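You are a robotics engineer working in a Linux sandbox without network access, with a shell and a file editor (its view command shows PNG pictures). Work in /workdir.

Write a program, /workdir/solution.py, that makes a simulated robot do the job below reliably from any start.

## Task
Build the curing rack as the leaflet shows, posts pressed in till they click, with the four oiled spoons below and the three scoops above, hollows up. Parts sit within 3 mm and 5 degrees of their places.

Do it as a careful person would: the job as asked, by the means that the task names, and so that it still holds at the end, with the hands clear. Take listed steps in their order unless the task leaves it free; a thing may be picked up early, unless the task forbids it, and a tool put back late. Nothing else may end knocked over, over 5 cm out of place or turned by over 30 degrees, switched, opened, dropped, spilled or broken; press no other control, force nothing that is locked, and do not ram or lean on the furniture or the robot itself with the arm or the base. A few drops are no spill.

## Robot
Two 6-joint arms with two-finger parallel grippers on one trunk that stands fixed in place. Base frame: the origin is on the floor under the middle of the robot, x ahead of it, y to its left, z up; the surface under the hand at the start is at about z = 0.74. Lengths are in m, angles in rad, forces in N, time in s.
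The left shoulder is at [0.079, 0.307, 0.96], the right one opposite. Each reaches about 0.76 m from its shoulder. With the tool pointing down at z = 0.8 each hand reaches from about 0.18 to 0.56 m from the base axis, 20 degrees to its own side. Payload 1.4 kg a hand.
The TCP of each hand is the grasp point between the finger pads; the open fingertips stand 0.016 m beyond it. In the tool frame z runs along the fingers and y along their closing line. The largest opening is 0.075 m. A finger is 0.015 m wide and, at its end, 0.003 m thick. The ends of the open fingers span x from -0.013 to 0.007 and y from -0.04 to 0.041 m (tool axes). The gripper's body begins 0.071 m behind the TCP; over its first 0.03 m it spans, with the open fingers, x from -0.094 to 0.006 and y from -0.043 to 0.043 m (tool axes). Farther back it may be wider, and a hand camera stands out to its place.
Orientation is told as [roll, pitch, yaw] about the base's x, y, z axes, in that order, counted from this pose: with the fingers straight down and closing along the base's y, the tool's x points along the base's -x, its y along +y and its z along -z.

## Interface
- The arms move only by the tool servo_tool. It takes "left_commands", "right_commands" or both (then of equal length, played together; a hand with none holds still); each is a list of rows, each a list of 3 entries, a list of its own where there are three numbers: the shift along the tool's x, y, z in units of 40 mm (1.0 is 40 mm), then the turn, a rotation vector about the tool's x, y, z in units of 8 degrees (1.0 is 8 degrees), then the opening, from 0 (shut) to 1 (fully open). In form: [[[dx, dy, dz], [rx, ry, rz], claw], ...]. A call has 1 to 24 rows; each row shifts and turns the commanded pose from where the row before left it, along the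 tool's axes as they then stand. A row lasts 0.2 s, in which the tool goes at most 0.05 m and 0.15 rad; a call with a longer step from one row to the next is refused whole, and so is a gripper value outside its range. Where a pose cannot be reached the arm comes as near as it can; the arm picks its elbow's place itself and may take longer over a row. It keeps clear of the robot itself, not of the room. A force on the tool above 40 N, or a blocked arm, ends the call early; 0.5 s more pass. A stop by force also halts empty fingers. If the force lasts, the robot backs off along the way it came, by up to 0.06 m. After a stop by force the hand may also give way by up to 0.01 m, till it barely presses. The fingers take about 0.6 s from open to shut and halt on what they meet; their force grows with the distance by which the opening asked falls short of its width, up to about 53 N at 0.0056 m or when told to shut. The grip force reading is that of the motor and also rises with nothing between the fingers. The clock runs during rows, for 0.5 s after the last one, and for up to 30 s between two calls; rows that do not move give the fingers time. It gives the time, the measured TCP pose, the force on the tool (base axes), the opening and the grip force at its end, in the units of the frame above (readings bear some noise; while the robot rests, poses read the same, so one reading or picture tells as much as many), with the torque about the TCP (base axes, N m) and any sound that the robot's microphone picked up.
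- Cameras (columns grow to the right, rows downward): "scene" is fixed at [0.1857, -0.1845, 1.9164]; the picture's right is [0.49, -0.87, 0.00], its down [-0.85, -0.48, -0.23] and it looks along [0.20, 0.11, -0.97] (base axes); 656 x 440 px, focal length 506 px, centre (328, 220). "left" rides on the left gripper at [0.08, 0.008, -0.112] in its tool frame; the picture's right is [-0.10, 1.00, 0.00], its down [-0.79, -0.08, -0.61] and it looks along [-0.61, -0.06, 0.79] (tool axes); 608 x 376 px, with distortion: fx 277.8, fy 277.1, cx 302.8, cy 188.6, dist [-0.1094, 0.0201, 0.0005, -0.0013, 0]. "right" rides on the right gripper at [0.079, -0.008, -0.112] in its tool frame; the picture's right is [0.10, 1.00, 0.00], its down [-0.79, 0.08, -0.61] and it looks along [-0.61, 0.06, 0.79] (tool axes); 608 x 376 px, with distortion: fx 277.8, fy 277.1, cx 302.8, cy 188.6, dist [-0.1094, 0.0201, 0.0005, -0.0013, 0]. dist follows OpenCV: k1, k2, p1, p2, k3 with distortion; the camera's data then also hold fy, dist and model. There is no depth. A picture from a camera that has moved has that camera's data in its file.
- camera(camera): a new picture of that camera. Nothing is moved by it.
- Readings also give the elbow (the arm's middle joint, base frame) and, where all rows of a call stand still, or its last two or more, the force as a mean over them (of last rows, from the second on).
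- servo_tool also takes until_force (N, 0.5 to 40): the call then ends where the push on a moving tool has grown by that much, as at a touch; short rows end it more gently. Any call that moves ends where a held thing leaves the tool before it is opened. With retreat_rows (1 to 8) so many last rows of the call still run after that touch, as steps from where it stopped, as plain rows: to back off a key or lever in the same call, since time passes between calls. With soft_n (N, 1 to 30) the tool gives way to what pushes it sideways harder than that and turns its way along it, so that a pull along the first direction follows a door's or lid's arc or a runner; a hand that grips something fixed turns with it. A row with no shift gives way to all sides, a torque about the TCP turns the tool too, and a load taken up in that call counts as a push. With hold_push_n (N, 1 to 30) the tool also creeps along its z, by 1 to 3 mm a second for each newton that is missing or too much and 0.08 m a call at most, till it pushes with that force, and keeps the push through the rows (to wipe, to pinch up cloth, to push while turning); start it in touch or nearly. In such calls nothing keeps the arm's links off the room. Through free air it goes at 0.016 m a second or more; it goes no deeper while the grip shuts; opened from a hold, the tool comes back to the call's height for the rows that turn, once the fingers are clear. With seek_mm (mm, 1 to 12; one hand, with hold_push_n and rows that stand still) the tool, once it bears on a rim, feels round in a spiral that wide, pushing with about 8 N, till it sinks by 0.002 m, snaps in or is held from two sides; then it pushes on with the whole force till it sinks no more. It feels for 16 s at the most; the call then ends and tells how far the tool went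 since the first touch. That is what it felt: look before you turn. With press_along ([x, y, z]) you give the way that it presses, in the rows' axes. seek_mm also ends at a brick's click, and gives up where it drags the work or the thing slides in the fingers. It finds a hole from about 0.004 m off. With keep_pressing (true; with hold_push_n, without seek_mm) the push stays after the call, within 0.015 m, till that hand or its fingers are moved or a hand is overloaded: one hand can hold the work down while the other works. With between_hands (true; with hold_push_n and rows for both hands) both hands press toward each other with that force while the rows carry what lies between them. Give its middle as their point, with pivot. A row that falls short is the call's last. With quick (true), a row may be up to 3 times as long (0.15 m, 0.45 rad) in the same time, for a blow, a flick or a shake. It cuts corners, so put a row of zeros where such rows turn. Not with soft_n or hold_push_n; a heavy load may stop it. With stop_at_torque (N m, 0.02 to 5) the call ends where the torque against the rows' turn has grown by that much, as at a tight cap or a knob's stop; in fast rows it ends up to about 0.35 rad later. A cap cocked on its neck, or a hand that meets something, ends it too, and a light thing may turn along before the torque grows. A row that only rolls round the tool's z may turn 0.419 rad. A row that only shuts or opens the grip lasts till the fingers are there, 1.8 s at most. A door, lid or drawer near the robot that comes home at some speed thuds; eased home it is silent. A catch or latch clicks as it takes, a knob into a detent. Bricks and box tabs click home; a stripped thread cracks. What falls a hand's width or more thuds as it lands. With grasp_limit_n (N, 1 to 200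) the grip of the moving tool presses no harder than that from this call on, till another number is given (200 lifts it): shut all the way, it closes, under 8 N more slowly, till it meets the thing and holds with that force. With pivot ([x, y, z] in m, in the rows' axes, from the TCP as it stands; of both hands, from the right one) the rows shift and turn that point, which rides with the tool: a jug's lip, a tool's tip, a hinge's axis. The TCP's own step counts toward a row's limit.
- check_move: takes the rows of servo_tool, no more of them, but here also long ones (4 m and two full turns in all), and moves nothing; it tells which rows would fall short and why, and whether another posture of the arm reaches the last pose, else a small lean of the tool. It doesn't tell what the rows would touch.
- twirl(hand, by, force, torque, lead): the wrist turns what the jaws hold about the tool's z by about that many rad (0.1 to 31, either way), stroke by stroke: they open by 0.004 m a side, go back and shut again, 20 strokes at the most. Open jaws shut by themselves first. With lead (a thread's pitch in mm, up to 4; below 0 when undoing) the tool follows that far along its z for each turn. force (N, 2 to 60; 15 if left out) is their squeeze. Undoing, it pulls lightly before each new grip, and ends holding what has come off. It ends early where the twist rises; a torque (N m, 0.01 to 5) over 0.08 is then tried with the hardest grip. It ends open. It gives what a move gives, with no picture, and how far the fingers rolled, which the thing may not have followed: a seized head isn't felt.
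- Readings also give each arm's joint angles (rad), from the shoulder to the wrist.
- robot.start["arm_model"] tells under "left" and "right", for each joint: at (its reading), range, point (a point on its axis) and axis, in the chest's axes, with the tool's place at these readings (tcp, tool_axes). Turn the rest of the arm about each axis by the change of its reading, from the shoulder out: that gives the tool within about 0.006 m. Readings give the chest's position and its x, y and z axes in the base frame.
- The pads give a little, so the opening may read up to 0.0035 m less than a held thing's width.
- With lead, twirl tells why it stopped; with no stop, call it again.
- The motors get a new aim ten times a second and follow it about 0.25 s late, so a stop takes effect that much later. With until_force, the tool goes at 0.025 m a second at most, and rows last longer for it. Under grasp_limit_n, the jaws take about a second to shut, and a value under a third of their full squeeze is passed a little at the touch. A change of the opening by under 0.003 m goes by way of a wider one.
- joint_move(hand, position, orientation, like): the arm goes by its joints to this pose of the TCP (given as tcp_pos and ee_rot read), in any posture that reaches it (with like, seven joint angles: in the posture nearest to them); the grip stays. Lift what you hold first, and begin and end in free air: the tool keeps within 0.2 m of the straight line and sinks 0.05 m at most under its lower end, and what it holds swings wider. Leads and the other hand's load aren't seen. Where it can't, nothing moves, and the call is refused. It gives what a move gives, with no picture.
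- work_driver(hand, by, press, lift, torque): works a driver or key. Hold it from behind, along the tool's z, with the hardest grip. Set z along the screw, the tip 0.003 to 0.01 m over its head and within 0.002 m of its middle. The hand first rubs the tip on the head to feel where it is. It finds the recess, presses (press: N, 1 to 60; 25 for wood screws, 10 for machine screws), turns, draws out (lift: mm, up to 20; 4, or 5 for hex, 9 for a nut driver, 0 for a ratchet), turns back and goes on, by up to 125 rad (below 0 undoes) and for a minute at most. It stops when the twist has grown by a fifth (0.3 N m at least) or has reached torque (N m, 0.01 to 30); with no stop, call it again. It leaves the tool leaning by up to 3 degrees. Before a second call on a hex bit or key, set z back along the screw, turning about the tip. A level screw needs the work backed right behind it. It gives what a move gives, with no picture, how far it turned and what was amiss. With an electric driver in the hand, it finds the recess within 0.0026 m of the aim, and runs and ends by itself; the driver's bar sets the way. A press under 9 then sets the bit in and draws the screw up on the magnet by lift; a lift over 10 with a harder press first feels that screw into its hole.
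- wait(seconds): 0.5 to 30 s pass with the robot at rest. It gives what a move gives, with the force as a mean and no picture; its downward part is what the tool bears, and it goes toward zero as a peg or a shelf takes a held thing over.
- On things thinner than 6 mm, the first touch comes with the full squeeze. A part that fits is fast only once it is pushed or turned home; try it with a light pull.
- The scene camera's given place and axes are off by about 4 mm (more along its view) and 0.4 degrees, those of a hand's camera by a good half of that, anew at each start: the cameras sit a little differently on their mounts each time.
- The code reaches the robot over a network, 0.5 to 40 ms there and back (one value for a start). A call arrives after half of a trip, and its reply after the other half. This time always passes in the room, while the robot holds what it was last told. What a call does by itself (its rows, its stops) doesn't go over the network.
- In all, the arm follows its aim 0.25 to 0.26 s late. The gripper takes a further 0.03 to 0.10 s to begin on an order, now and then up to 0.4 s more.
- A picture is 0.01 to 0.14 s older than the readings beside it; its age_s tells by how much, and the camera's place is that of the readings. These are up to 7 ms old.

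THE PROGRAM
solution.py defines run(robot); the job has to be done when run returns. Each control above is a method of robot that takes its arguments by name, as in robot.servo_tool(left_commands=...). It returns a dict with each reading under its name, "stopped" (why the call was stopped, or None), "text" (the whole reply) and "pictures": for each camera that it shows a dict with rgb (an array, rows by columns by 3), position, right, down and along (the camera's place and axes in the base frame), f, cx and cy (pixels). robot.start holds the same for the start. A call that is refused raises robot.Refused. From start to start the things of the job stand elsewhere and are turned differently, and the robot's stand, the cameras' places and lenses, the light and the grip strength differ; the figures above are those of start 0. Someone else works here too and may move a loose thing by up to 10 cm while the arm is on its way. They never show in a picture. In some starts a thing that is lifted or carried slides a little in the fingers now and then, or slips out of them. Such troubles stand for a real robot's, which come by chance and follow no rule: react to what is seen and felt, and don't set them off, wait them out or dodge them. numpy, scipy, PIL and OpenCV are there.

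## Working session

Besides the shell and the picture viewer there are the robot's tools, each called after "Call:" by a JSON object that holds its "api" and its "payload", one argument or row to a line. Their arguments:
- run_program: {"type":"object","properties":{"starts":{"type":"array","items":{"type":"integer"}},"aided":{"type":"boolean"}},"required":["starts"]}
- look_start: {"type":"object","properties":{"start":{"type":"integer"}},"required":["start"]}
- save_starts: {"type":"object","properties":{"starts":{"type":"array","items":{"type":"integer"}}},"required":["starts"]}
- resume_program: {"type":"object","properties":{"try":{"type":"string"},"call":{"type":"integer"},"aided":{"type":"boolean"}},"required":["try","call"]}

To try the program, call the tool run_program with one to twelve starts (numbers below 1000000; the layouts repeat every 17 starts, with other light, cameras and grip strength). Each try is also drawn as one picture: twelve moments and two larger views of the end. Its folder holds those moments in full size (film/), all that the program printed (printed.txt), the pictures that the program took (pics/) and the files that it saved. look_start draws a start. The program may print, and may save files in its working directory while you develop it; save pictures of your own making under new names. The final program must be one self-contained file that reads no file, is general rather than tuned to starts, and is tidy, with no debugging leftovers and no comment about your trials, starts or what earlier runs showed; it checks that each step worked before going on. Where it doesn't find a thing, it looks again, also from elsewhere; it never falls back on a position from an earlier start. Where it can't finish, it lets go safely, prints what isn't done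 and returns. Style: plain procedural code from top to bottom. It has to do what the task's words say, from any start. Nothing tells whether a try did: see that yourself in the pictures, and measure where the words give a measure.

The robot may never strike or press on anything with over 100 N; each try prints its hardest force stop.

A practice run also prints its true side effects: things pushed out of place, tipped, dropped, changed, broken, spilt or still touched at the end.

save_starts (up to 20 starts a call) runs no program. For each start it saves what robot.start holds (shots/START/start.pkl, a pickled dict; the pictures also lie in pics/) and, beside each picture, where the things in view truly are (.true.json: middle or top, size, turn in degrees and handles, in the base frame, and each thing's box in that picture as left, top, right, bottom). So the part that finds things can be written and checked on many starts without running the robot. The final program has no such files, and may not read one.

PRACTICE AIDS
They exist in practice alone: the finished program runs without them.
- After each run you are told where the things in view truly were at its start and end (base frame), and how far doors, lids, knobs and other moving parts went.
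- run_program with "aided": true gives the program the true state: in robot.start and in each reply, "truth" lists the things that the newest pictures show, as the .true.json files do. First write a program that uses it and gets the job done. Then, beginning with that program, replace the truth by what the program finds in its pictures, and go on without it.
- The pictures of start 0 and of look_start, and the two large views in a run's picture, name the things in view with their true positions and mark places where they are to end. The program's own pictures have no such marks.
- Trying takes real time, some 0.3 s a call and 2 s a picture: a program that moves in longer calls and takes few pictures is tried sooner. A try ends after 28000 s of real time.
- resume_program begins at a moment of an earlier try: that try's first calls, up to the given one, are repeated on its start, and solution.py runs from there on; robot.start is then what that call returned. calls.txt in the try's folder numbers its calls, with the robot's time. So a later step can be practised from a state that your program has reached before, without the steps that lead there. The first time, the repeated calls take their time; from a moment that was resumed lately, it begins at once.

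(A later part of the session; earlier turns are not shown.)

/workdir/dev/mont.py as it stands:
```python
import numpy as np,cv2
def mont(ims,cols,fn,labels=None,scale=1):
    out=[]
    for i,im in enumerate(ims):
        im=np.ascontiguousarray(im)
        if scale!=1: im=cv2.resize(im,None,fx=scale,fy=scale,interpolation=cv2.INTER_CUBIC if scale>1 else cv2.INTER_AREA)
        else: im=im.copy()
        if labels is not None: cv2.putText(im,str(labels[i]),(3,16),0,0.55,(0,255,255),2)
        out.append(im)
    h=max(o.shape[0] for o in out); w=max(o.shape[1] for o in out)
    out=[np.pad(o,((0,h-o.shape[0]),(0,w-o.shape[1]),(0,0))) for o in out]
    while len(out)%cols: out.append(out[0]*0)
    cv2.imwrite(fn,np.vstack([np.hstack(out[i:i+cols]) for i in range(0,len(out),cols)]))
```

```bash
cd /workdir && cat src/70_watch* src/80_handle* src/90_run* && cat dev/hook.py && cat build.sh && cat dev/ed.py
```

```text
# ---------------------------------------------------------------- keeping track

DRIFT_SIGMA = np.array([0.1, 0.1, 0.05, 0.03 * DEG, 0.03 * DEG, 0.05 * DEG])
NUDGE_SIGMA = np.array([5, 5, 0.2, 0.1 * DEG, 0.1 * DEG, 4 * DEG])
TUMBLE_SIGMA = np.array([4, 4, 3, 6 * DEG, 6 * DEG, 5 * DEG])
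GRIP_SIGMA = np.array([1.5, 0.4, 1.5, 1 * DEG, 2.5 * DEG, 1 * DEG])
SLIP_SIGMA = np.array([5, 0.4, 5, 2 * DEG, 9 * DEG, 2 * DEG])


def allow_for_a_move(state, thing):
    """Loosens a thing in the ways in which it can have moved."""
    if "hand" in (thing["parent"] or {}):
        loosen(state, thing, SLIP_SIGMA, thing["parent"]["pose"])
    else:
        flat = thing["parent"] is None and thing["kind"] not in ("spoon", "scoop")
        middle = apply(world_pose(thing), SHAPES[thing["kind"]]["inside"]).mean(0)
        loosen(state, thing, NUDGE_SIGMA if flat else TUMBLE_SIGMA, shift(*middle))


def look(state, hand, focus=()):
    """Takes a picture and brings the estimate in line with it.

    A thing that fits badly, or is in focus, is also tried as having moved. One that is gone is forgotten.
    """
    tool, view = state["tools"][hand], photograph(state, hand)
    camera = world_pose(tool["camera"])
    shown = []
    for thing, pose in stage(state, view):
        if thing["slot"] is not None and thing["kind"] != "leaflet":
            points = apply(inverse(camera) @ pose, SHAPES[thing["kind"]]["points"])
            size = (in_picture(view, project(view, points), 3) / length(points) * (length(points) < 520)).sum()
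            if size > 0.05:
                shown.append((is_among(thing, focus), -size, len(shown), thing))
    for finger in tool["fingers"] * (tool["opening"] > 55):
        fit = measure(state, finger, view)
        if fit and fit["support"] > 0.45:
            accept(state, fit)
    doubtful = []
    for in_focus, _, _, thing in sorted(shown):
        loosen(state, thing, DRIFT_SIGMA)
        fit = None if in_focus else measure(state, thing, view)
        if fit and fit["support"] > 0.6 and fit["surprise"] < 20:
            accept(state, fit)
        elif in_focus or fit and fit["shown"] > 60:
            doubtful.append(thing)
    for thing in doubtful:
        if is_among(thing, state["things"]):
            reconsider(state, thing, view)
    return view


def reconsider(state, thing, view):
    """Decides whether a thing has stayed, has moved a little or is gone."""
    stayed, covariance = measure(state, thing, view), state["covariance"].copy()
    allow_for_a_move(state, thing)
    moved = measure(state, thing, view)
    supports = [fit["support"] if fit else 0 for fit in (stayed, moved)]
    if supports[1] > max(0.55, supports[0] + 0.1) and moved["shown"] > 60:
        accept(state, moved)
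        ground(state, thing)
    else:
        state["covariance"] = covariance
        if supports[0] > 0.45:
            accept(state, stayed)
    like, unlike = presence(state, thing, view)
    if unlike > max(15, like) and max(supports) < 0.55 and "hand" not in (thing["parent"] or {}):
        forget(state, thing)


def forget(state, thing):
    state["lost"].append(world_pose(thing)[:3, 3])
    remove_thing(state, thing)


# ---------------------------------------------------------------- handling parts

def squared(kind, pose, pinch):
    """The pose in the tool that a thing takes as the fingers shut on it at pinch (in its own axes)."""
    if kind in ("post", "spacer"):
        pose = pose @ turn(2, np.arctan2(-pose[1, 0], pose[1, 1]))
    across = pose[:3, 1] * np.sign(pose[1, 1])
    axis = np.cross(across, [0, 1, 0])
    point = apply(pose, pinch[None])[0]
    turned = motion(np.r_[0, 0, 0, unit(axis) * np.arcsin(min(length(axis), 1))])
    return shift(point[0], 0, point[2]) @ turned @ shift(*-point) @ pose


def holds(state, hand):
    """Whether the hand still has its load; if not, the load counts as lost."""
    tool = state["tools"][hand]
    if tool["held"] and tool["opening"] < 3:
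        forget(state, tool["held"])
        tool["held"] = None
    return tool["held"] is not None


def rise(state, hand, least, free=True):
    """Goes straight up by at least so much, and on till the hand and its load are clear."""
    tool = state["tools"][hand]
    start = tool["pose"]
    column = straight(tool, start, shift(z=130) @ start)
    heights = joint_frames(true_base(tool), column)[-1][:, 2, 3] - start[2, 3]
    clear = (heights >= least) & (margins(state, tool, column) > 9)
    height = heights[clear.argmax()] if clear.any() else heights[-1]
    if not free:
        slide(state, hand, shift(z=3) @ start, 8, False)
    return slide(state, hand, shift(z=height) @ start, 12, free)


def pick(state, choice):
    """Picks a thing up. Tells whether the hand holds it."""
    hand, thing = choice["hand"], choice["thing"]
    tool, kind, planned = state["tools"][hand], thing["kind"], world_pose(thing)

    def grasp(height):
        return shift(z=height) @ world_pose(thing) @ choice["grip"]

    def still_there():
        look(state, hand, [thing])
        return is_among(thing, state["things"]) and length(grasp(0)[:3, 3] - (planned @ choice["grip"])[:3, 3]) < 6

    top = apply(planned, SHAPES[kind]["corners"])[:, 2].max()
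    height = min(top + 30 - grasp(0)[2, 3], 60)
    if not travel(state, hand, grasp(height), choice["opening"]) or not still_there():
        return False
    slide(state, hand, grasp(height - 5))
    slide(state, hand, grasp(0), until_force=12)
    if not still_there():
        rise(state, hand, height, False)
        return False
    error = grasp(0)[:3, 3] - tool["pose"][:3, 3]
    if length(error) > 5:
        rise(state, hand, height, False)
        return False
    if length(error) > 1.5:
        slide(state, hand, grasp(0), 5)
    set_claw(state, hand, 0)
    if not -5 < tool["opening"] - choice["width"] < 5 or tool["opening"] < 3:
        set_claw(state, hand, choice["opening"])
        allow_for_a_move(state, thing)
        rise(state, hand, height, False)
        return False
    pose = squared(kind, inverse(tool["pose"]) @ world_pose(thing), choice["pinch"])
    set_pose(state, thing, tool["pose"] @ pose, tool, GRIP_SIGMA, tool["pose"])
    tool["held"] = thing
    rise(state, hand, 30, False)
    if holds(state, hand):
        look(state, hand, [thing])
    return holds(state, hand)


def press(state, hand):
    """Pushes the post in the hand down with growing force. Tells whether it clicked."""
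    tool = state["tools"][hand]
    angles, foot = true_angles(tool), world_pose(tool["held"])[:3, 3]
    frames = joint_frames(true_base(tool), angles)
    levers = np.array([np.cross(f[:3, axis], foot - f[:3, 3])[2] for f, axis in zip(frames, JOINT_AXES)])
    for force in (5, 10, 15, 20, 25, 30, 35, 40, 45):
        reply = drive(state, hand, [angles - force * levers / STIFFNESS], 10, False)
        if "click" in reply["text"] or reply["stopped"]:
            break
    if not reply["stopped"]:
        drive(state, hand, [angles], 10, False)
    tool["aim"] = tool["pose"]
    return "click" in reply["text"]


def put(state, hand, goal, spin):
    """Sets the thing in the hand down at a goal and lets go. Tells whether it got there."""
    tool = state["tools"][hand]
    thing, entry = tool["held"], goal["entry"]

    def target(height):
        return shift(z=height) @ goal_pose(goal) @ spin @ inverse(thing["pose"])

    def above():
        return world_pose(thing)[2, 3] - goal_pose(goal)[2, 3]

    if not travel(state, hand, target(entry + 16)):
        return False
    for attempt in range(4):
        for height in (entry + 10, entry + 5):
            if not holds(state, hand):
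                return False
            look(state, hand, [thing, state["board"]])
            slide(state, hand, target(height), 8)
        depth = max(entry - 8, 0)
        slide(state, hand, target(depth), 4)
        if above() < depth + 3.5:
            break
        slide(state, hand, target(entry + 14), 8, False)
    else:
        return False
    slide(state, hand, target(POST_TRAVEL if thing["kind"] == "post" else 0), 8, False, until_force=12)
    if goal.get("press"):
        thing["clicked"] = press(state, hand)
    set_claw(state, hand, tool["opening"] + 9)
    tool["held"] = None
    set_pose(state, thing, goal_pose(goal) @ spin, goal["parent"], np.repeat([1.5, 1.5 * DEG], 3))
    if goal["parent"]:
        loosen(state, state["board"], NUDGE_SIGMA / 4)
    rise(state, hand, 35, False)
    look(state, hand, [thing])
    return is_among(thing, state["things"])


# ---------------------------------------------------------------- the job

SURVEY = {
    "left": [(440, 40, 190, 60, -20), (440, 40, 230, -30, 15), (480, 160, 230, -120, -20),
             (400, 460, 230, -30, 0), (240, 460, 230, -30, -20), (360, 460, 280, 30, 15),
             (440, 400, 280, 60, 15), (400, 340, 280, 120, -20)],
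    "right": [(360, 40, 230, -60, -20), (480, -260, 190, 90, -20), (400, -260, 280, 120, -20),
              (280, -380, 280, 30, 15), (280, -320, 230, 0, -10), (480, -320, 280, 0, 15),
              (400, -380, 280, -60, 15), (400, -380, 280, -120, -20)]}


def survey(state):
    """Pictures of the whole table, taken from high above it."""
    views = []
    for hand in SIDE:
        drive(state, hand, [reach_for(state["tools"][hand], PARK[hand])[0]], 45)
    for hand, places in SURVEY.items():
        for pose in [aim(*place) for place in places] + [PARK[hand]]:
            drive(state, hand, [reach_for(state["tools"][hand], pose)[0]], 45)
            if pose is not PARK[hand]:
                views.append(photograph(state, hand))
    return views


def deliver(state, hand, goal):
    """Takes the thing in the hand to its goal, or to a stopover if this grip won't do."""
    thing = state["tools"][hand]["held"]
    grip = inverse(thing["pose"])[None]
    costs = put_costs(state, hand, thing, goal, grip, 4)[0]
    if costs.min() > REGRIP_COST + 8:
        cost, _, _, spot = plan_stopover(state, thing, goal, [(hand, grip, np.zeros(1))])
        if cost + REGRIP_COST < costs.min():
            goal, costs = spot, put_costs(state, hand, thing, spot, grip, 4)[0]
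    if costs.min() < np.inf and put(state, hand, goal, GRIPS[thing["kind"]]["spins"][costs.argmin()]):
        thing["placed"] = goal.get("final", False)
    return thing.get("placed", False)


def build(state):
    for goals in job_steps(state["board"]):
        for i, goal in enumerate(goals):
            for attempt in range(5):
                things = [t for t in things_of(state, goal["kind"]) if not t.get("placed")]
                choice = plan_fetch(state, things, goals[i:]) if things else None
                if choice is None:
                    break
                if pick(state, choice):
                    if deliver(state, choice["hand"], goal):
                        break
                    if holds(state, choice["hand"]):
                        return


def run(robot):
    state = new_state(robot)
    views = survey(state)
    take_stock(state, views)
    map_obstacles(state, views)
    take_readings(state, state["reply"])
    build(state)
    for hand in SIDE:
        travel(state, hand, PARK[hand])


# ---- development only
import pickle as _pk, time as _tm, sys as _sys, os as _os, traceback as _tb
np.set_printoptions(precision=1, suppress=True, linewidth=200)
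_N = dict(calls=0, looks=0, f=None, t=0)
def _say(*a): print(f"[{_N['calls']} {_N['t']:.0f}s]", *a, file=_N['f'], flush=True)
class _Rec:
    def __init__(s, r):
        s.r = r; s.start = r.start; s.Refused = r.Refused; s.f = open('log.pkl', 'wb'); s.put('start', {}, r.start)
    def put(s, name, kw, rep):
        rep = dict(rep); rep.pop('text', None) if name == 'camera' else None
        rep['pictures'] = {c: dict(p, rgb=cv2.imencode('.png', p['rgb'], [cv2.IMWRITE_PNG_COMPRESSION, 1])[1]) for c, p in rep.get('pictures', {}).items()}
        _pk.dump((name, kw, rep), s.f); s.f.flush()
    def __getattr__(s, name):
        def f(**kw):
            rep = getattr(s.r, name)(**kw); s.put(name, kw, rep); _N['calls'] += 1; _N['t'] = rep.get('time', _N['t'])
            if rep.get('stopped'): _say('   STOPPED', rep['stopped'])
            for l in rep.get('text', '').split('\n'):
                if any(w in l.lower() for w in ('sound', 'click', 'heard', 'thud', 'short')): _say('   TEXT', l[:200])
            return rep
        return f
def _dump(state, fn, *more):
    _pk.dump((dict(state, robot=None, reply={k: v for k, v in state['reply'].items() if k != 'pictures'}, **({} if fn.startswith('ck') else dict(field=None, table=None, heights=None))),) + more, open(fn, 'wb'))
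def _tw(P): t = twist_of(P); return np.r_[t[:3], t[3:] / DEG]
def _wrap(name):
    def deco(g):
        f = globals()[name]; globals()[name] = lambda *a, **k: g(f, *a, **k)
    return deco
@_wrap('look')
def _(f, state, hand, focus=()):
    before = [(t, t['pose']) for t in focus]; tp = state['tools'][hand]['pose']; _N['looks'] += 1
    _dump(state, f"lk/{_N['calls'] + 1}.pkl", hand, list(focus))
    v = f(state, hand, focus)
    _say('  look', hand, 'tool', _tw(inverse(tp) @ state['tools'][hand]['pose']), *[f"{t['kind']} {_tw(inverse(p) @ t['pose'])}" for t, p in before])
    im = cv2.resize(v['rgb'].clip(0, 255).astype('u1')[:, :, ::-1], None, fx=1.5, fy=1.5, interpolation=cv2.INTER_CUBIC)
    sc = stage(state, v); cam = world_pose(state['tools'][hand]['camera'])
    for i in range(len(sc)):
        e = outline(sc, i, v, cam, 120)
        if e is not None:
            pl, w = edge_peaks(v, e, 3)
            for p, k in zip(e['pixels'], (w * np.exp(-.5 * (pl / .8) ** 2)).max(1)):
                cv2.circle(im, tuple(int(x) for x in np.round(((p + .5) * 1.5 - .5) * 8)), 6, (255, 80, 0) if k > .4 else (0, 0, 255), -1, cv2.LINE_AA, 3)
    cv2.imwrite(f"lk/{_N['calls']}.jpg", im)
    return v
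@_wrap('forget')
def _(f, state, thing): _say('  FORGET', thing['kind'], world_pose(thing)[:3, 3]); return f(state, thing)
@_wrap('slide')
def _(f, state, hand, pose, *a, **k):
    r = f(state, hand, pose, *a, **k); T = state['tools'][hand]
    _say('    slide', pose[:3, 3], 'err', T['pose'][:3, 3] - pose[:3, 3], _tw(inverse(pose) @ T['pose'])[3:], 'F', np.array(r[hand + '_wrist_force'])); return r
@_wrap('travel')
def _(f, state, hand, pose, *a):
    r = f(state, hand, pose, *a); _say('  travel', hand, pose[:3, 3], r, 'err', state['tools'][hand]['pose'][:3, 3] - pose[:3, 3]); return r
@_wrap('set_claw')
def _(f, state, hand, opening, **k):
    r = f(state, hand, opening, **k); _say('    claw', round(opening, 1), '->', round(state['tools'][hand]['opening'], 1)); return r
@_wrap('plan_fetch')
def _(f, state, things, goals):
    _dump(state, f"ck{_N['calls']}.pkl"); r = f(state, things, goals)
    if r is None: _say('PLAN NONE', goals[0]['kind'])
    else:
        P = world_pose(r['thing']) @ r['grip']
        _say('PLAN', goals[0]['kind'], goals[0]['pose'][:3, 3], r['hand'], 'at', P[:3, 3], f"tilt {np.arccos(-P[2, 2]) / DEG:.0f} pinch {r['pinch']} w {r['width']:.1f} cost {r['cost']:.1f}", 'direct' * r['direct'], 'skewed' * r['skewed'])
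    return r
@_wrap('press')
def _(f, state, hand):
    d = globals()['drive']; T = state['tools'][hand]; p0 = world_pose(T['held'])
    def dd(*a, **k):
        r = d(*a, **k); _say('    press', _tw(inverse(p0) @ world_pose(T['held'])), 'F', np.array(r[hand + '_wrist_force'])); return r
    globals()['drive'] = dd
    try: return f(state, hand)
    finally: globals()['drive'] = d
for _n in ('pick', 'put'):
    @_wrap(_n)
    def _(f, *a, _n=_n):
        r = f(*a); _say(' ' + _n, r); return r
_run = run
def run(robot):
    cv2.setNumThreads(1); _os.makedirs('lk', exist_ok=True); _N['f'] = open('trace.txt', 'w')
    try: _run(_Rec(robot))
    except Exception: _say(_tb.format_exc()); print(_tb.format_exc()[-600:])
    print('cpu', round(_tm.process_time()), 'calls', _N['calls'], 'looks', _N['looks'])
#!/bin/sh
# final: ./build.sh ; development: ./build.sh hook.py
cd /workdir; cat src/[0-9]*.py > dev/sol.py; cp dev/sol.py solution.py; [ -n "$1" ] && cat dev/$1 >> solution.py; true
def sub(p,a,b):
    p='/workdir/src/'+p; s=open(p).read(); assert s.count(a)>=1,(p,a); open(p,'w').write(s.replace(a,b))
def between(p,a,b,new):
    p='/workdir/src/'+p; s=open(p).read(); i=s.index(a); j=s.index(b,i) if b else len(s); open(p,'w').write(s[:i]+new+s[j:])
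```

```bash
cd /workdir && ls runs | tail -30 && ls v | tail -30 && cat dev/mock.py && cat dev/dv.py && cat dev/tfind.py
```

```text
002_start1
003_start1
004_start1
004_start18
005_start1
005_start10
005_start18
005_start3
006_start34
006_start35
006_start36
006_start37
006_start38
006_start39
006_start40
006_start41
006_start42
007_start43
007_start44
007_start45
007_start46
007_start47
007_start48
007_start49
007_start50
008_start1
008_start3
009_start3
004_start1.png
004_start18.png
a.png
b.png
c.png
m0.png
m1.png
m2.png
scoop.png
spoon.png
top_006_start34.png
top_006_start35.png
top_006_start36.png
top_006_start37.png
top_006_start38.png
top_006_start39.png
top_006_start40.png
top_006_start41.png
top_006_start42.png
top_007_start43.png
top_007_start44.png
top_007_start45.png
top_007_start46.png
top_007_start47.png
top_007_start48.png
top_007_start49.png
top_007_start50.png
from dv import *
class Fake:
    def __init__(s,state):
        s.st=state; s.p={h:joint_frames(T['base'],T['angles'])[-1] for h,T in state['tools'].items()}; s.w=dict(left=75,right=75); s.t=0; s.width=12
    def reply(s):
        r=dict(stopped=None,text='click',time=s.t)
        for h,P in s.p.items():
            r[h+'_tcp_pos']=(P[:3,3]+[0,0,740])/1000; r[h+'_ee_rot']=Rotation.from_matrix((P@turn(1,np.pi))[:3,:3]).as_euler('xyz'); r[h+'_gripper_width']=s.w[h]/1000; r[h+'_wrist_force']=[0,0,0]
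        return r
    def servo_tool(s,**k):
        for h in SIDE:
            for d,r,c in k.get(h+'_commands',[]):
                assert length(np.array(d))*40<50 and length(np.array(r))*8*DEG<.15,(d,r)
                s.p[h]=s.p[h]@motion(np.r_[np.array(d)*40,np.array(r)*8*DEG]); s.w[h]=c*75 if c else s.width; s.t+=.2
        s.t+=.5
        return s.reply()
def wrap(name):
    def deco(g):
        f=getattr(sol,name); setattr(sol,name,lambda *a,**k:g(f,*a,**k))
    return deco
out=[]
sol.look=lambda *a,**k:None
sol.FRICTION_LAG*=0; sol.press=lambda *a:True
@wrap('plan_fetch')
def _(f,state,things,goals,*a):
    p=f(state,things,goals,*a)
    if p is None: out.append('FAIL'+goals[0]['kind']+str([centre(t)[:2].round().tolist() for t in things]))
    else: out.append(f"{p['thing']['kind'][:3]}:{p['hand'][0]}{p['cost']:.0f}{'s'*p['skewed']}{'>'*(not p['direct'])}"); state['robot'].width=p['width']
    return p
@wrap('plan_route')
def _(f,state,tool,pose):
    r=f(state,tool,pose)
    if r is None: out.append(f"NOROUTE{tool['hand'][0]}{tool['pose'][:3,3].round()}{pose[:3,3].round()}{len(ways_out(state,tool,tool['pose']))},{len(ways_out(state,tool,pose))}")
    return r
for n in ('pick','put'):
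    @wrap(n)
    def _(f,*a,n=n):
        r=f(*a)
        if not r: out.append('!'+n)
        return r
def load(run):
    state,_=pickle.load(open(f'st_{run}.pkl','rb')); state['lost']=[]; state['field']=obstacle_field(state['heights'])
    for h,T in state['tools'].items():
        set_posture(state,h,readings_for(T,reach_for(T,PARK[h])[0]),75); T.update(lead=np.zeros(6),command=joint_frames(T['base'],T['angles'])[-1])
    state['robot']=Fake(state); take_readings(state,state['robot'].reply()); return state
if __name__=='__main__':
  for run in sys.argv[1:]:
    state=load(run); out.clear(); t0=time.process_time(); sol.build(state)
    print(run[-2:],f"{time.process_time()-t0:.0f}s sim {state['robot'].t:.0f}s",' '.join(out),flush=True)
import os; os.environ['OMP_NUM_THREADS']='1'; os.environ['OPENBLAS_NUM_THREADS']='1'
import pickle,numpy as np,cv2,time,types,sys
import sol; from sol import *
from mont import mont
np.set_printoptions(precision=2,suppress=True,linewidth=200)
NAMES={'drip board':'board','oiled spoon':'spoon','oiled scoop':'scoop','rack post':'post'}
def true_pose(t):
    k=NAMES.get(t['name'],t['name']); c=np.array(t['centre'])*1000
    return k,shift(c[0],c[1],c[2]-740)@turn(2,t['yaw']*DEG)@shift(0,0,-t['size'][2]*500)
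def draw(state,view,things=None,scale=2,fits=()):
    im=cv2.resize(view['rgb'].clip(0,255).astype('u1')[:,:,::-1],None,fx=scale,fy=scale,interpolation=cv2.INTER_CUBIC)
    sc=stage(state,view); cam=view['pose'] if 'pose' in view and things=='fixed' else world_pose(state['tools'][view['hand']]['camera'])
    for i,(t,_) in enumerate(sc):
        e=outline(sc,i,view,cam,200)
        if e is None: continue
        pl,w=edge_peaks(view,e,3); s=(w*np.exp(-.5*(pl/.8)**2)).max(1)
        for p,k in zip(e['pixels'],s):
            cv2.circle(im,tuple(int(x) for x in np.round(((p+.5)*scale-.5)*8)),6,(255,80,0) if k>.4 else (0,0,255),-1,cv2.LINE_AA,3)
    return im
def old(name):
    L=pickle.load(open(f'/workdir/runs/{name}/log.pkl','rb')); C=[l for l in L if l['tag']=='cal']
    st=dict(C[0]['read']); f={h:[l for l in C if l['cam']==h][0] for h in SIDE}
    st['pictures']={h:f[h]['pic'] for h in SIDE}
    for h in SIDE:
        for k in('_tcp_pos','_ee_rot'): st[h+k]=f[h]['read'][h+k]
    T={}
    for l in L:
        for t in l['truth']: T[(t['name'],tuple(t['centre']))]=t
    return L,C,new_state(types.SimpleNamespace(start=st)),list(T.values())
import json,glob
def readlog(run):
    f=open(f'/workdir/runs/{run}/log.pkl','rb')
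    while True:
        try: n,kw,r=pickle.load(f)
        except Exception: return
        yield n,kw,r
def unpack(r):
    for p in r.get('pictures',{}).values():
        if p['rgb'].ndim<3: p['rgb']=cv2.imdecode(p['rgb'],1)
    return r
def truth_of(run):
    T={}
    for f in glob.glob(f"/workdir/shots/{int(run.split('start')[1])%17}/pics/*.true.json"):
        for t in json.load(open(f))['things']: T[(t['name'],tuple(t['centre']))]=t
    return list(T.values())
def survey_views(run,n=16):
    V=[]
    for name,kw,r in readlog(run):
        unpack(r)
        if name=='start': state=new_state(types.SimpleNamespace(start=r))
        elif name=='camera':
            V.append(new_view(state,kw['camera'],r['pictures'][kw['camera']]))
            if len(V)==n: break
        else: take_readings(state,r)
    return state,V
def centre(t): s=SHAPES[t['kind']]; return apply(world_pose(t),((s['low']+s['high'])/2)[None])[0]
def yaw_of(P): return np.arctan2(P[1,0],P[0,0])/DEG
def tilt_of(P): return np.arccos(np.clip(P[2,2],-1,1))/DEG
def compare(state,T):
    b=[t for t in T if t['name']=='drip board'][0]; B=true_pose(b)[1]; E=state['board']['pose']
    if B[1,0]>0: B=B@turn(2,np.pi)
    A=shift(*B[:3,3]-E[:3,3]); out=[]; pairs=[]
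    for t in T:
        k,P=true_pose(t); c=np.array(t['centre'])*1000-[0,0,740]; cand=things_of(state,k)
        if not cand: out.append('MISSING '+k); continue
        m=min(cand,key=lambda x:length(apply(A,centre(x)[None])[0]-c))
        if length(apply(A,centre(m)[None])[0]-c)>25: out.append('MISSING '+k)
        else: pairs.append((k,t,m,c))
    a=np.array([centre(m)[:2] for _,_,m,_ in pairs]); c=np.array([c[:2] for *_,c in pairs]); am,cm=a.mean(0),c.mean(0); th=np.angle(((c-cm)@[1,1j]*np.conj((a-am)@[1,1j])).sum())
    A=shift(*cm)@turn(2,th)@shift(*-am); errs=[]
    for k,t,m,c in pairs:
        e=apply(A,centre(m)[None])[0]-c; P=A@world_pose(m); per=360 if k in('spoon','scoop') else 180; dy=(yaw_of(P)-t['yaw']+per/2)%per-per/2 if k not in('spacer','post') else 0; dt=tilt_of(P)-t['tilt']; errs.append(length(e))
        if length(e)>2.5 or abs(dy)>2 or abs(dt)>5: out.append(f"{k}{e.round(1)} dyaw {dy:.1f} tilt {tilt_of(P):.0f}/{t['tilt']}")
    return f'rms {np.sqrt(np.mean(np.square(errs))):.1f} gauge {cm-am} {th/DEG:.2f} '+'; '.join(out)
def topdown(state,V,z=16):
    P=map_points(z); acc=np.zeros(MAP_SHAPE+(3,)); W=np.zeros(MAP_SHAPE)
    for v in V:
        _,w=look_up(state,v,labels_of(state,v),P); cam=world_pose(recall(state,v)); w=w**2
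        acc+=w[...,None]*sample(v['rgb'],project(v,apply(inverse(cam),P)))*np.array([95,110,100])/plain_colour(v['table']); W+=w
    im=(acc/(W[...,None]+1e-30)).clip(0,255).astype('u1')[:,:,::-1].copy()
    if 'heights' in state:
        H=cv2.resize(state['heights'],MAP_SHAPE[::-1],interpolation=cv2.INTER_NEAREST); col=cv2.applyColorMap((H*.9).clip(0,255).astype('u1'),cv2.COLORMAP_JET); im[H>0]=im[H>0]//2+col[H>0]//2
        cv2.drawContours(im,cv2.findContours(cv2.resize((state['table']>0).astype('u1'),MAP_SHAPE[::-1]),0,1)[0],-1,(255,255,0))
    for t in state['things']:
        if t['slot'] is not None: cv2.drawContours(im,cv2.findContours(footprint(t['kind'],world_pose(t),MAP_CORNER,MAP_SHAPE),1,1)[0],-1,(255,0,255))
    return im[::-1,::-1].copy()
_P={}
def pics(run):
    if run not in _P: _P[run]={i:r['pictures'][kw['camera']] for i,(n,kw,r) in enumerate(readlog(run)) if n=='camera'}
    return _P[run]
def rgb_of(run,n):
    p=pics(run)[n]; return cv2.imdecode(p['rgb'],1) if p['rgb'].ndim<3 else p['rgb']
def lookstate(run,n):
    state,hand,focus=pickle.load(open(f'/workdir/runs/{run}/lk/{n}.pkl','rb')); pic=dict(pics(run)[n],rgb=rgb_of(run,n))
    state['robot']=types.SimpleNamespace(camera=lambda camera:dict(pictures={camera:pic})); return state,hand,focus
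def zoom(rgb,x,y,w,h,s,gamma=1):
    im=cv2.resize(np.ascontiguousarray(rgb[max(0,y-h//2):y+h//2,max(0,x-w//2):x+w//2,::-1]).astype('u1'),None,fx=s,fy=s,interpolation=cv2.INTER_CUBIC); return (255*(im/255.)**gamma).astype('u1')
from dv import *
import collections
for run in sys.argv[1:]:
    state,V=survey_views(run); t0=time.time(); take_stock(state,V)
    if state['board'] is None: print(run,'NO BOARD'); continue
    t1=time.time(); map_obstacles(state,V); n=collections.Counter(t['kind'] for t in state['things'])
    print(run,f'{t1-t0:.0f}+{time.time()-t1:.0f}s',n['leaflet'],missing(state),compare(state,truth_of(run)),flush=True)
    cv2.imwrite(f'../v/top_{run}.png',topdown(state,V)); state['robot']=None
    pickle.dump((state,[dict(v,rgb=None,labels=None) for v in V]),open(f'st_{run}.pkl','wb'))
```

View /workdir/start0/pics/000_scene.png

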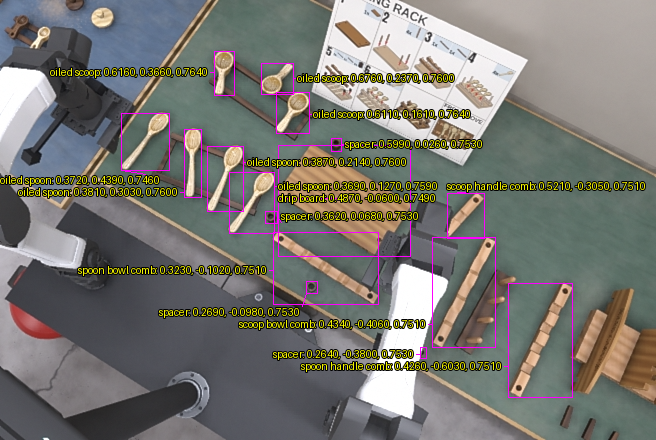

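```bash
cd /workdir/dev && cat mont.py && python3 -c "
import cv2,numpy as np
fs=['006_start34','006_start35','006_start41','006_start42','007_start45','007_start50']
ims=[cv2.imread(f'../v/top_{f}.png') for f in fs]
print(ims[0].shape)
rows=[np.hstack(ims[i:i+2]) for i in (0,2,4)]
cv2.imwrite('../v/a.png',np.vstack(rows))
"; tail -60 ../runs/008_start1/trace.txt
```

```text
import numpy as np,cv2
def mont(ims,cols,fn,labels=None,scale=1):
    out=[]
    for i,im in enumerate(ims):
        im=np.ascontiguousarray(im)
        if scale!=1: im=cv2.resize(im,None,fx=scale,fy=scale,interpolation=cv2.INTER_CUBIC if scale>1 else cv2.INTER_AREA)
        else: im=im.copy()
        if labels is not None: cv2.putText(im,str(labels[i]),(3,16),0,0.55,(0,255,255),2)
        out.append(im)
    h=max(o.shape[0] for o in out); w=max(o.shape[1] for o in out)
    out=[np.pad(o,((0,h-o.shape[0]),(0,w-o.shape[1]),(0,0))) for o in out]
    while len(out)%cols: out.append(out[0]*0)
    cv2.imwrite(fn,np.vstack([np.hstack(out[i:i+cols]) for i in range(0,len(out),cols)]))
(288, 680, 3)
[484 695s]   look right tool [-0.8  0.1 -0.9  0.  -0.2 -0. ] spacer [-0.  0. -0. -0. -0. -0.]
[485 697s]     slide [251.9 138.9  19. ] err [-0.6 -1.6 -0.3] [ 0.2 -0.1 -0. ] F [0.2 1.6 2.2]
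[486 698s]     claw 0 -> 22.7
[487 699s]     slide [251.  137.2  21.3] err [ 0.2  0.2 -2.2] [-0.  -0.3 -0.1] F [ 4.3  8.9 -1.3]
[488 700s]     slide [251.  137.2  52.5] err [-0.3 -0.2 -3.6] [ 0.3  0.  -0.2] F [ 1.7  2.7 -4.2]
[489 700s]   look right tool [ 1.4 -0.8  0.9 -0.   0.3  0.2] spacer [ 0. -0.  0.  0.  0.  0.]
[489 700s]  pick True
[491 706s]   travel right [ 488.3 -104.9  139. ] True err [-0.2 -0.3  3. ]
[492 706s]   look right tool [-0.9 -0.1 -0.1  0.1 -0.  -0.1] spacer [ 0. -0.  0.  0.  0.  0.] board [ 0.3  0.1 -0.1 -0.   0.1  0.1]
[493 708s]     slide [ 488.7 -105.2  132.6] err [ 0.9 -0.1  1.2] [ 0.1 -0.4  0.1] F [-0.4 -0.4  2.1]
[494 708s]   look right tool [-0.6  0.3 -0.1  0.  -0.  -0.1] spacer [ 0. -0.  0.  0.  0.  0.] board [ 0.2  0.  -0.  -0.   0.   0. ]
[495 710s]     slide [ 488.8 -105.4  127.5] err [-0.5 -0.4  0.6] [-0.2 -0.1 -0.4] F [-1.1  0.1  2.5]
[496 712s]     slide [ 488.8 -105.4  114.5] err [ 0.1 -2.1  1.2] [-0.1  0.6 -0.3] F [-3.2 -1.3  5.6]
[497 715s]     slide [ 488.8 -105.4   58.5] err [ -5.5 -10.   -0.2] [-1.1  2.8  0. ] F [-0.5 -3.2  4.5]
[498 716s]     claw 31.7 -> 32.0
[499 717s]     slide [ 488.1 -108.1   59.1] err [-0.9 -0.4 -2.5] [-0.2  0.3 -0.3] F [-8.8 -4.7 -0.2]
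[500 719s]     slide [ 488.1 -108.1   97.2] err [ 1.3 -0.1 -2.6] [-0.2  0.2 -0.2] F [ 5.2  2.7 -2.5]
[501 719s]   FORGET spacer [ 488.5 -102.7   40.1]
[501 719s]   look right tool [ 0.4  0.1  0.9 -0.1  0.1  0.1] spacer [0. 0. 0. 0. 0. 0.]
[501 719s]  put False
[501 719s] PLAN spacer [122.  39.  40.] right at [284.5 -65.4  19. ] tilt 10 pinch [ 0.  0. 14.] w 24.0 cost 0.7 direct 
[503 724s]   travel right [284.5 -65.4  55.8] True err [-0.8 -0.7 -0.4]
[504 724s]   look right tool [ 0.5 -0.4 -0.3  0.1  0.1 -0.1] spacer [-0.1  0.2 -0.1  0.1 -0.1 -0. ]
[505 726s]     slide [284.4 -65.3  50.7] err [1.7 2.8 0.6] [ 0.1 -0.6 -0.1] F [-3.3 -3.5  1.6]
[506 728s]     slide [284.4 -65.3  18.9] err [1.9 1.8 0.1] [-0.  -0.6  0. ] F [-3.6 -2.8  2.6]
[507 728s]   look right tool [ 0.   0.2 -0.2  0.  -0.  -0. ] spacer [ 0.1 -0.  -0.   0.1  0.  -0. ]
[508 729s]     slide [284.5 -65.3  18.9] err [ 0.5  0.5 -1.5] [ 0.2 -0.2 -0. ] F [-2.8 -3.7  2.3]
[509 730s]     claw 0 -> 22.7
[510 731s]     slide [285.5 -65.2  20.6] err [ 1.2  1.3 -1.4] [ 0.1 -0.1 -0. ] F [-0.2 -0.3 -3.4]
[511 733s]     slide [285.5 -65.2  51.9] err [ 1.7  0.5 -2.9] [ 0.1 -0.4  0.2] F [ 0.7 -0.2 -4.6]
[512 733s]   look right tool [ 0.1  0.6  0.4 -0.1  0.  -0. ] spacer [ 2.   0.1 -0.9  0.2 -1.5  0. ]
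[512 733s]  pick True
[514 738s]   travel right [ 488.8 -104.2  139.1] True err [-0.7 -0.7 -1.1]
[515 738s]   look right tool [-0.1  0.1 -0.3 -0.  -0.   0. ] spacer [ 0. -0.  0.  0. -0.  0.] board [ 0.1  0.  -0.   0.   0.  -0. ]
[516 740s]     slide [ 488.8 -104.2  133. ] err [1.2 0.2 0.8] [ 0.  -0.1 -0.2] F [ 0.8 -0.1  2. ]
[517 740s]   look right tool [-0.1 -0.1  0.1  0.   0.  -0. ] spacer [ 0.1  0.  -0.1  0.  -0.  -0. ] board [ 0.1 -0.   0.  -0.   0.  -0. ]
[518 741s]     slide [ 488.8 -104.4  128.2] err [-0.2  0.1 -0.7] [-0.1 -0.  -0.3] F [8.7 3.9 3.4]
[519 743s]     slide [ 488.8 -104.4  115.2] err [6.1 2.3 6.8] [ 1.8 -0.3 -0.5] F [ 2.3 -0.3 14.6]
[520 745s]     slide [ 488.8 -104.4  137.2] err [-0.4 -1.6 -1.8] [ 0.1  0.6 -0.2] F [-4.4 -2.  -2.2]
[521 745s]   look right tool [ 0.5 -0.1  0.8 -0.   0.1  0. ] spacer [-0. -0.  0.  0.  0. -0.] board [-0.   0.   0.1  0.  -0.   0. ]
[522 747s]     slide [ 488.9 -104.4  133.2] err [1.9 0.5 1.9] [ 0.3  0.1 -0.2] F [-10.7  -4.1  -0.9]
[523 747s]   look right tool [ 0.  -0.  -0.2  0.  -0.   0. ] spacer [-0. -0.  0.  0. -0.  0.] board [ 0. -0. -0.  0.  0.  0.]
[524 748s]     slide [ 488.9 -104.4  128.2] err [-1.1  0.2 -1.7] [-0.3 -0.  -0.1] F [5.4 2.7 1.5]
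[525 750s]     slide [ 488.9 -104.4  115.2] err [1.  0.7 6.1] [ 0.3 -0.1 -0.1] F [-1.6 -1.2 10.9]
[526 752s]     slide [ 488.9 -104.4  137.2] err [ 0.6  0.2 -1.3] [ 0.2  0.1 -0. ] F [-2.9 -1.8 -2.5]
[527 752s]   look right tool [-0.2  0.2  0.2 -0.1 -0.  -0. ] spacer [ 0.  0. -0.  0. -0.  0.] board [ 0.  0.  0.  0. -0. -0.]
[528 754s]     slide [ 488.8 -104.4  133.3] err [-1.  -0.9 -0. ] [-0.2  0.1  0.1] F [7.1 3.7 0.3]
[529 754s]   look right tool [-0.1  0.1  0.1 -0.   0.  -0. ] spacer [ 0. -0. -0.  0. -0.  0.] board [ 0.1  0.1  0.   0.   0.  -0. ]
[530 755s]     slide [ 488.8 -104.5  128.3] err [1.  0.6 2.4] [ 0.2 -0.  -0.1] F [-0.1  0.2  2.5]
[531 757s]     slide [ 488.8 -104.5  115.3] err [3.5 0.9 5.2] [ 1.3 -0.5 -0.1] F [-5.6 -2.5 12. ]
[532 759s]     slide [ 488.8 -104.5  137.3] err [-0.8 -0.1 -2.5] [-0.1  0.2 -0.1] F [3.9 1.6 1.1]
[533 759s]   look right tool [ 0.3 -0.5 -0.2  0.1  0.   0.1] spacer [-0. -0.  0.  0.  0. -0.] board [-0.  -0.1  0.   0.   0.   0. ]
[534 761s]     slide [ 488.7 -104.5  133.3] err [ 0.1 -0.3 -0.6] [ 0.1 -0.2  0.1] F [5.6 3.4 2.5]
[535 761s]   look right tool [-0.3  0.4  0.1 -0.1 -0.  -0. ] spacer [ 0.  0. -0.  0. -0.  0.] board [ 0.2  0.1 -0.   0.   0.  -0. ]
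[536 762s]     slide [ 488.8 -104.7  128.2] err [-0.4  0.9 -1.3] [ 0.1 -0.1  0. ] F [5.5 0.9 1.3]
[537 764s]     slide [ 488.8 -104.7  115.2] err [5.6 1.7 5.8] [ 1.1 -0.3 -0. ] F [ 5.3  3.  12.2]
[538 766s]     slide [ 488.8 -104.7  137.2] err [3.7 0.7 0.7] [ 0.7 -0.1  0.1] F [-3.2 -1.3 -3.1]
[538 766s]  put False
[540 768s]   travel left [260. 340. 280.] True err [-0.9  0.3  0. ]
[542 773s]   travel right [ 260. -340.  280.] True err [-1.2 -0.5  0.2]
```

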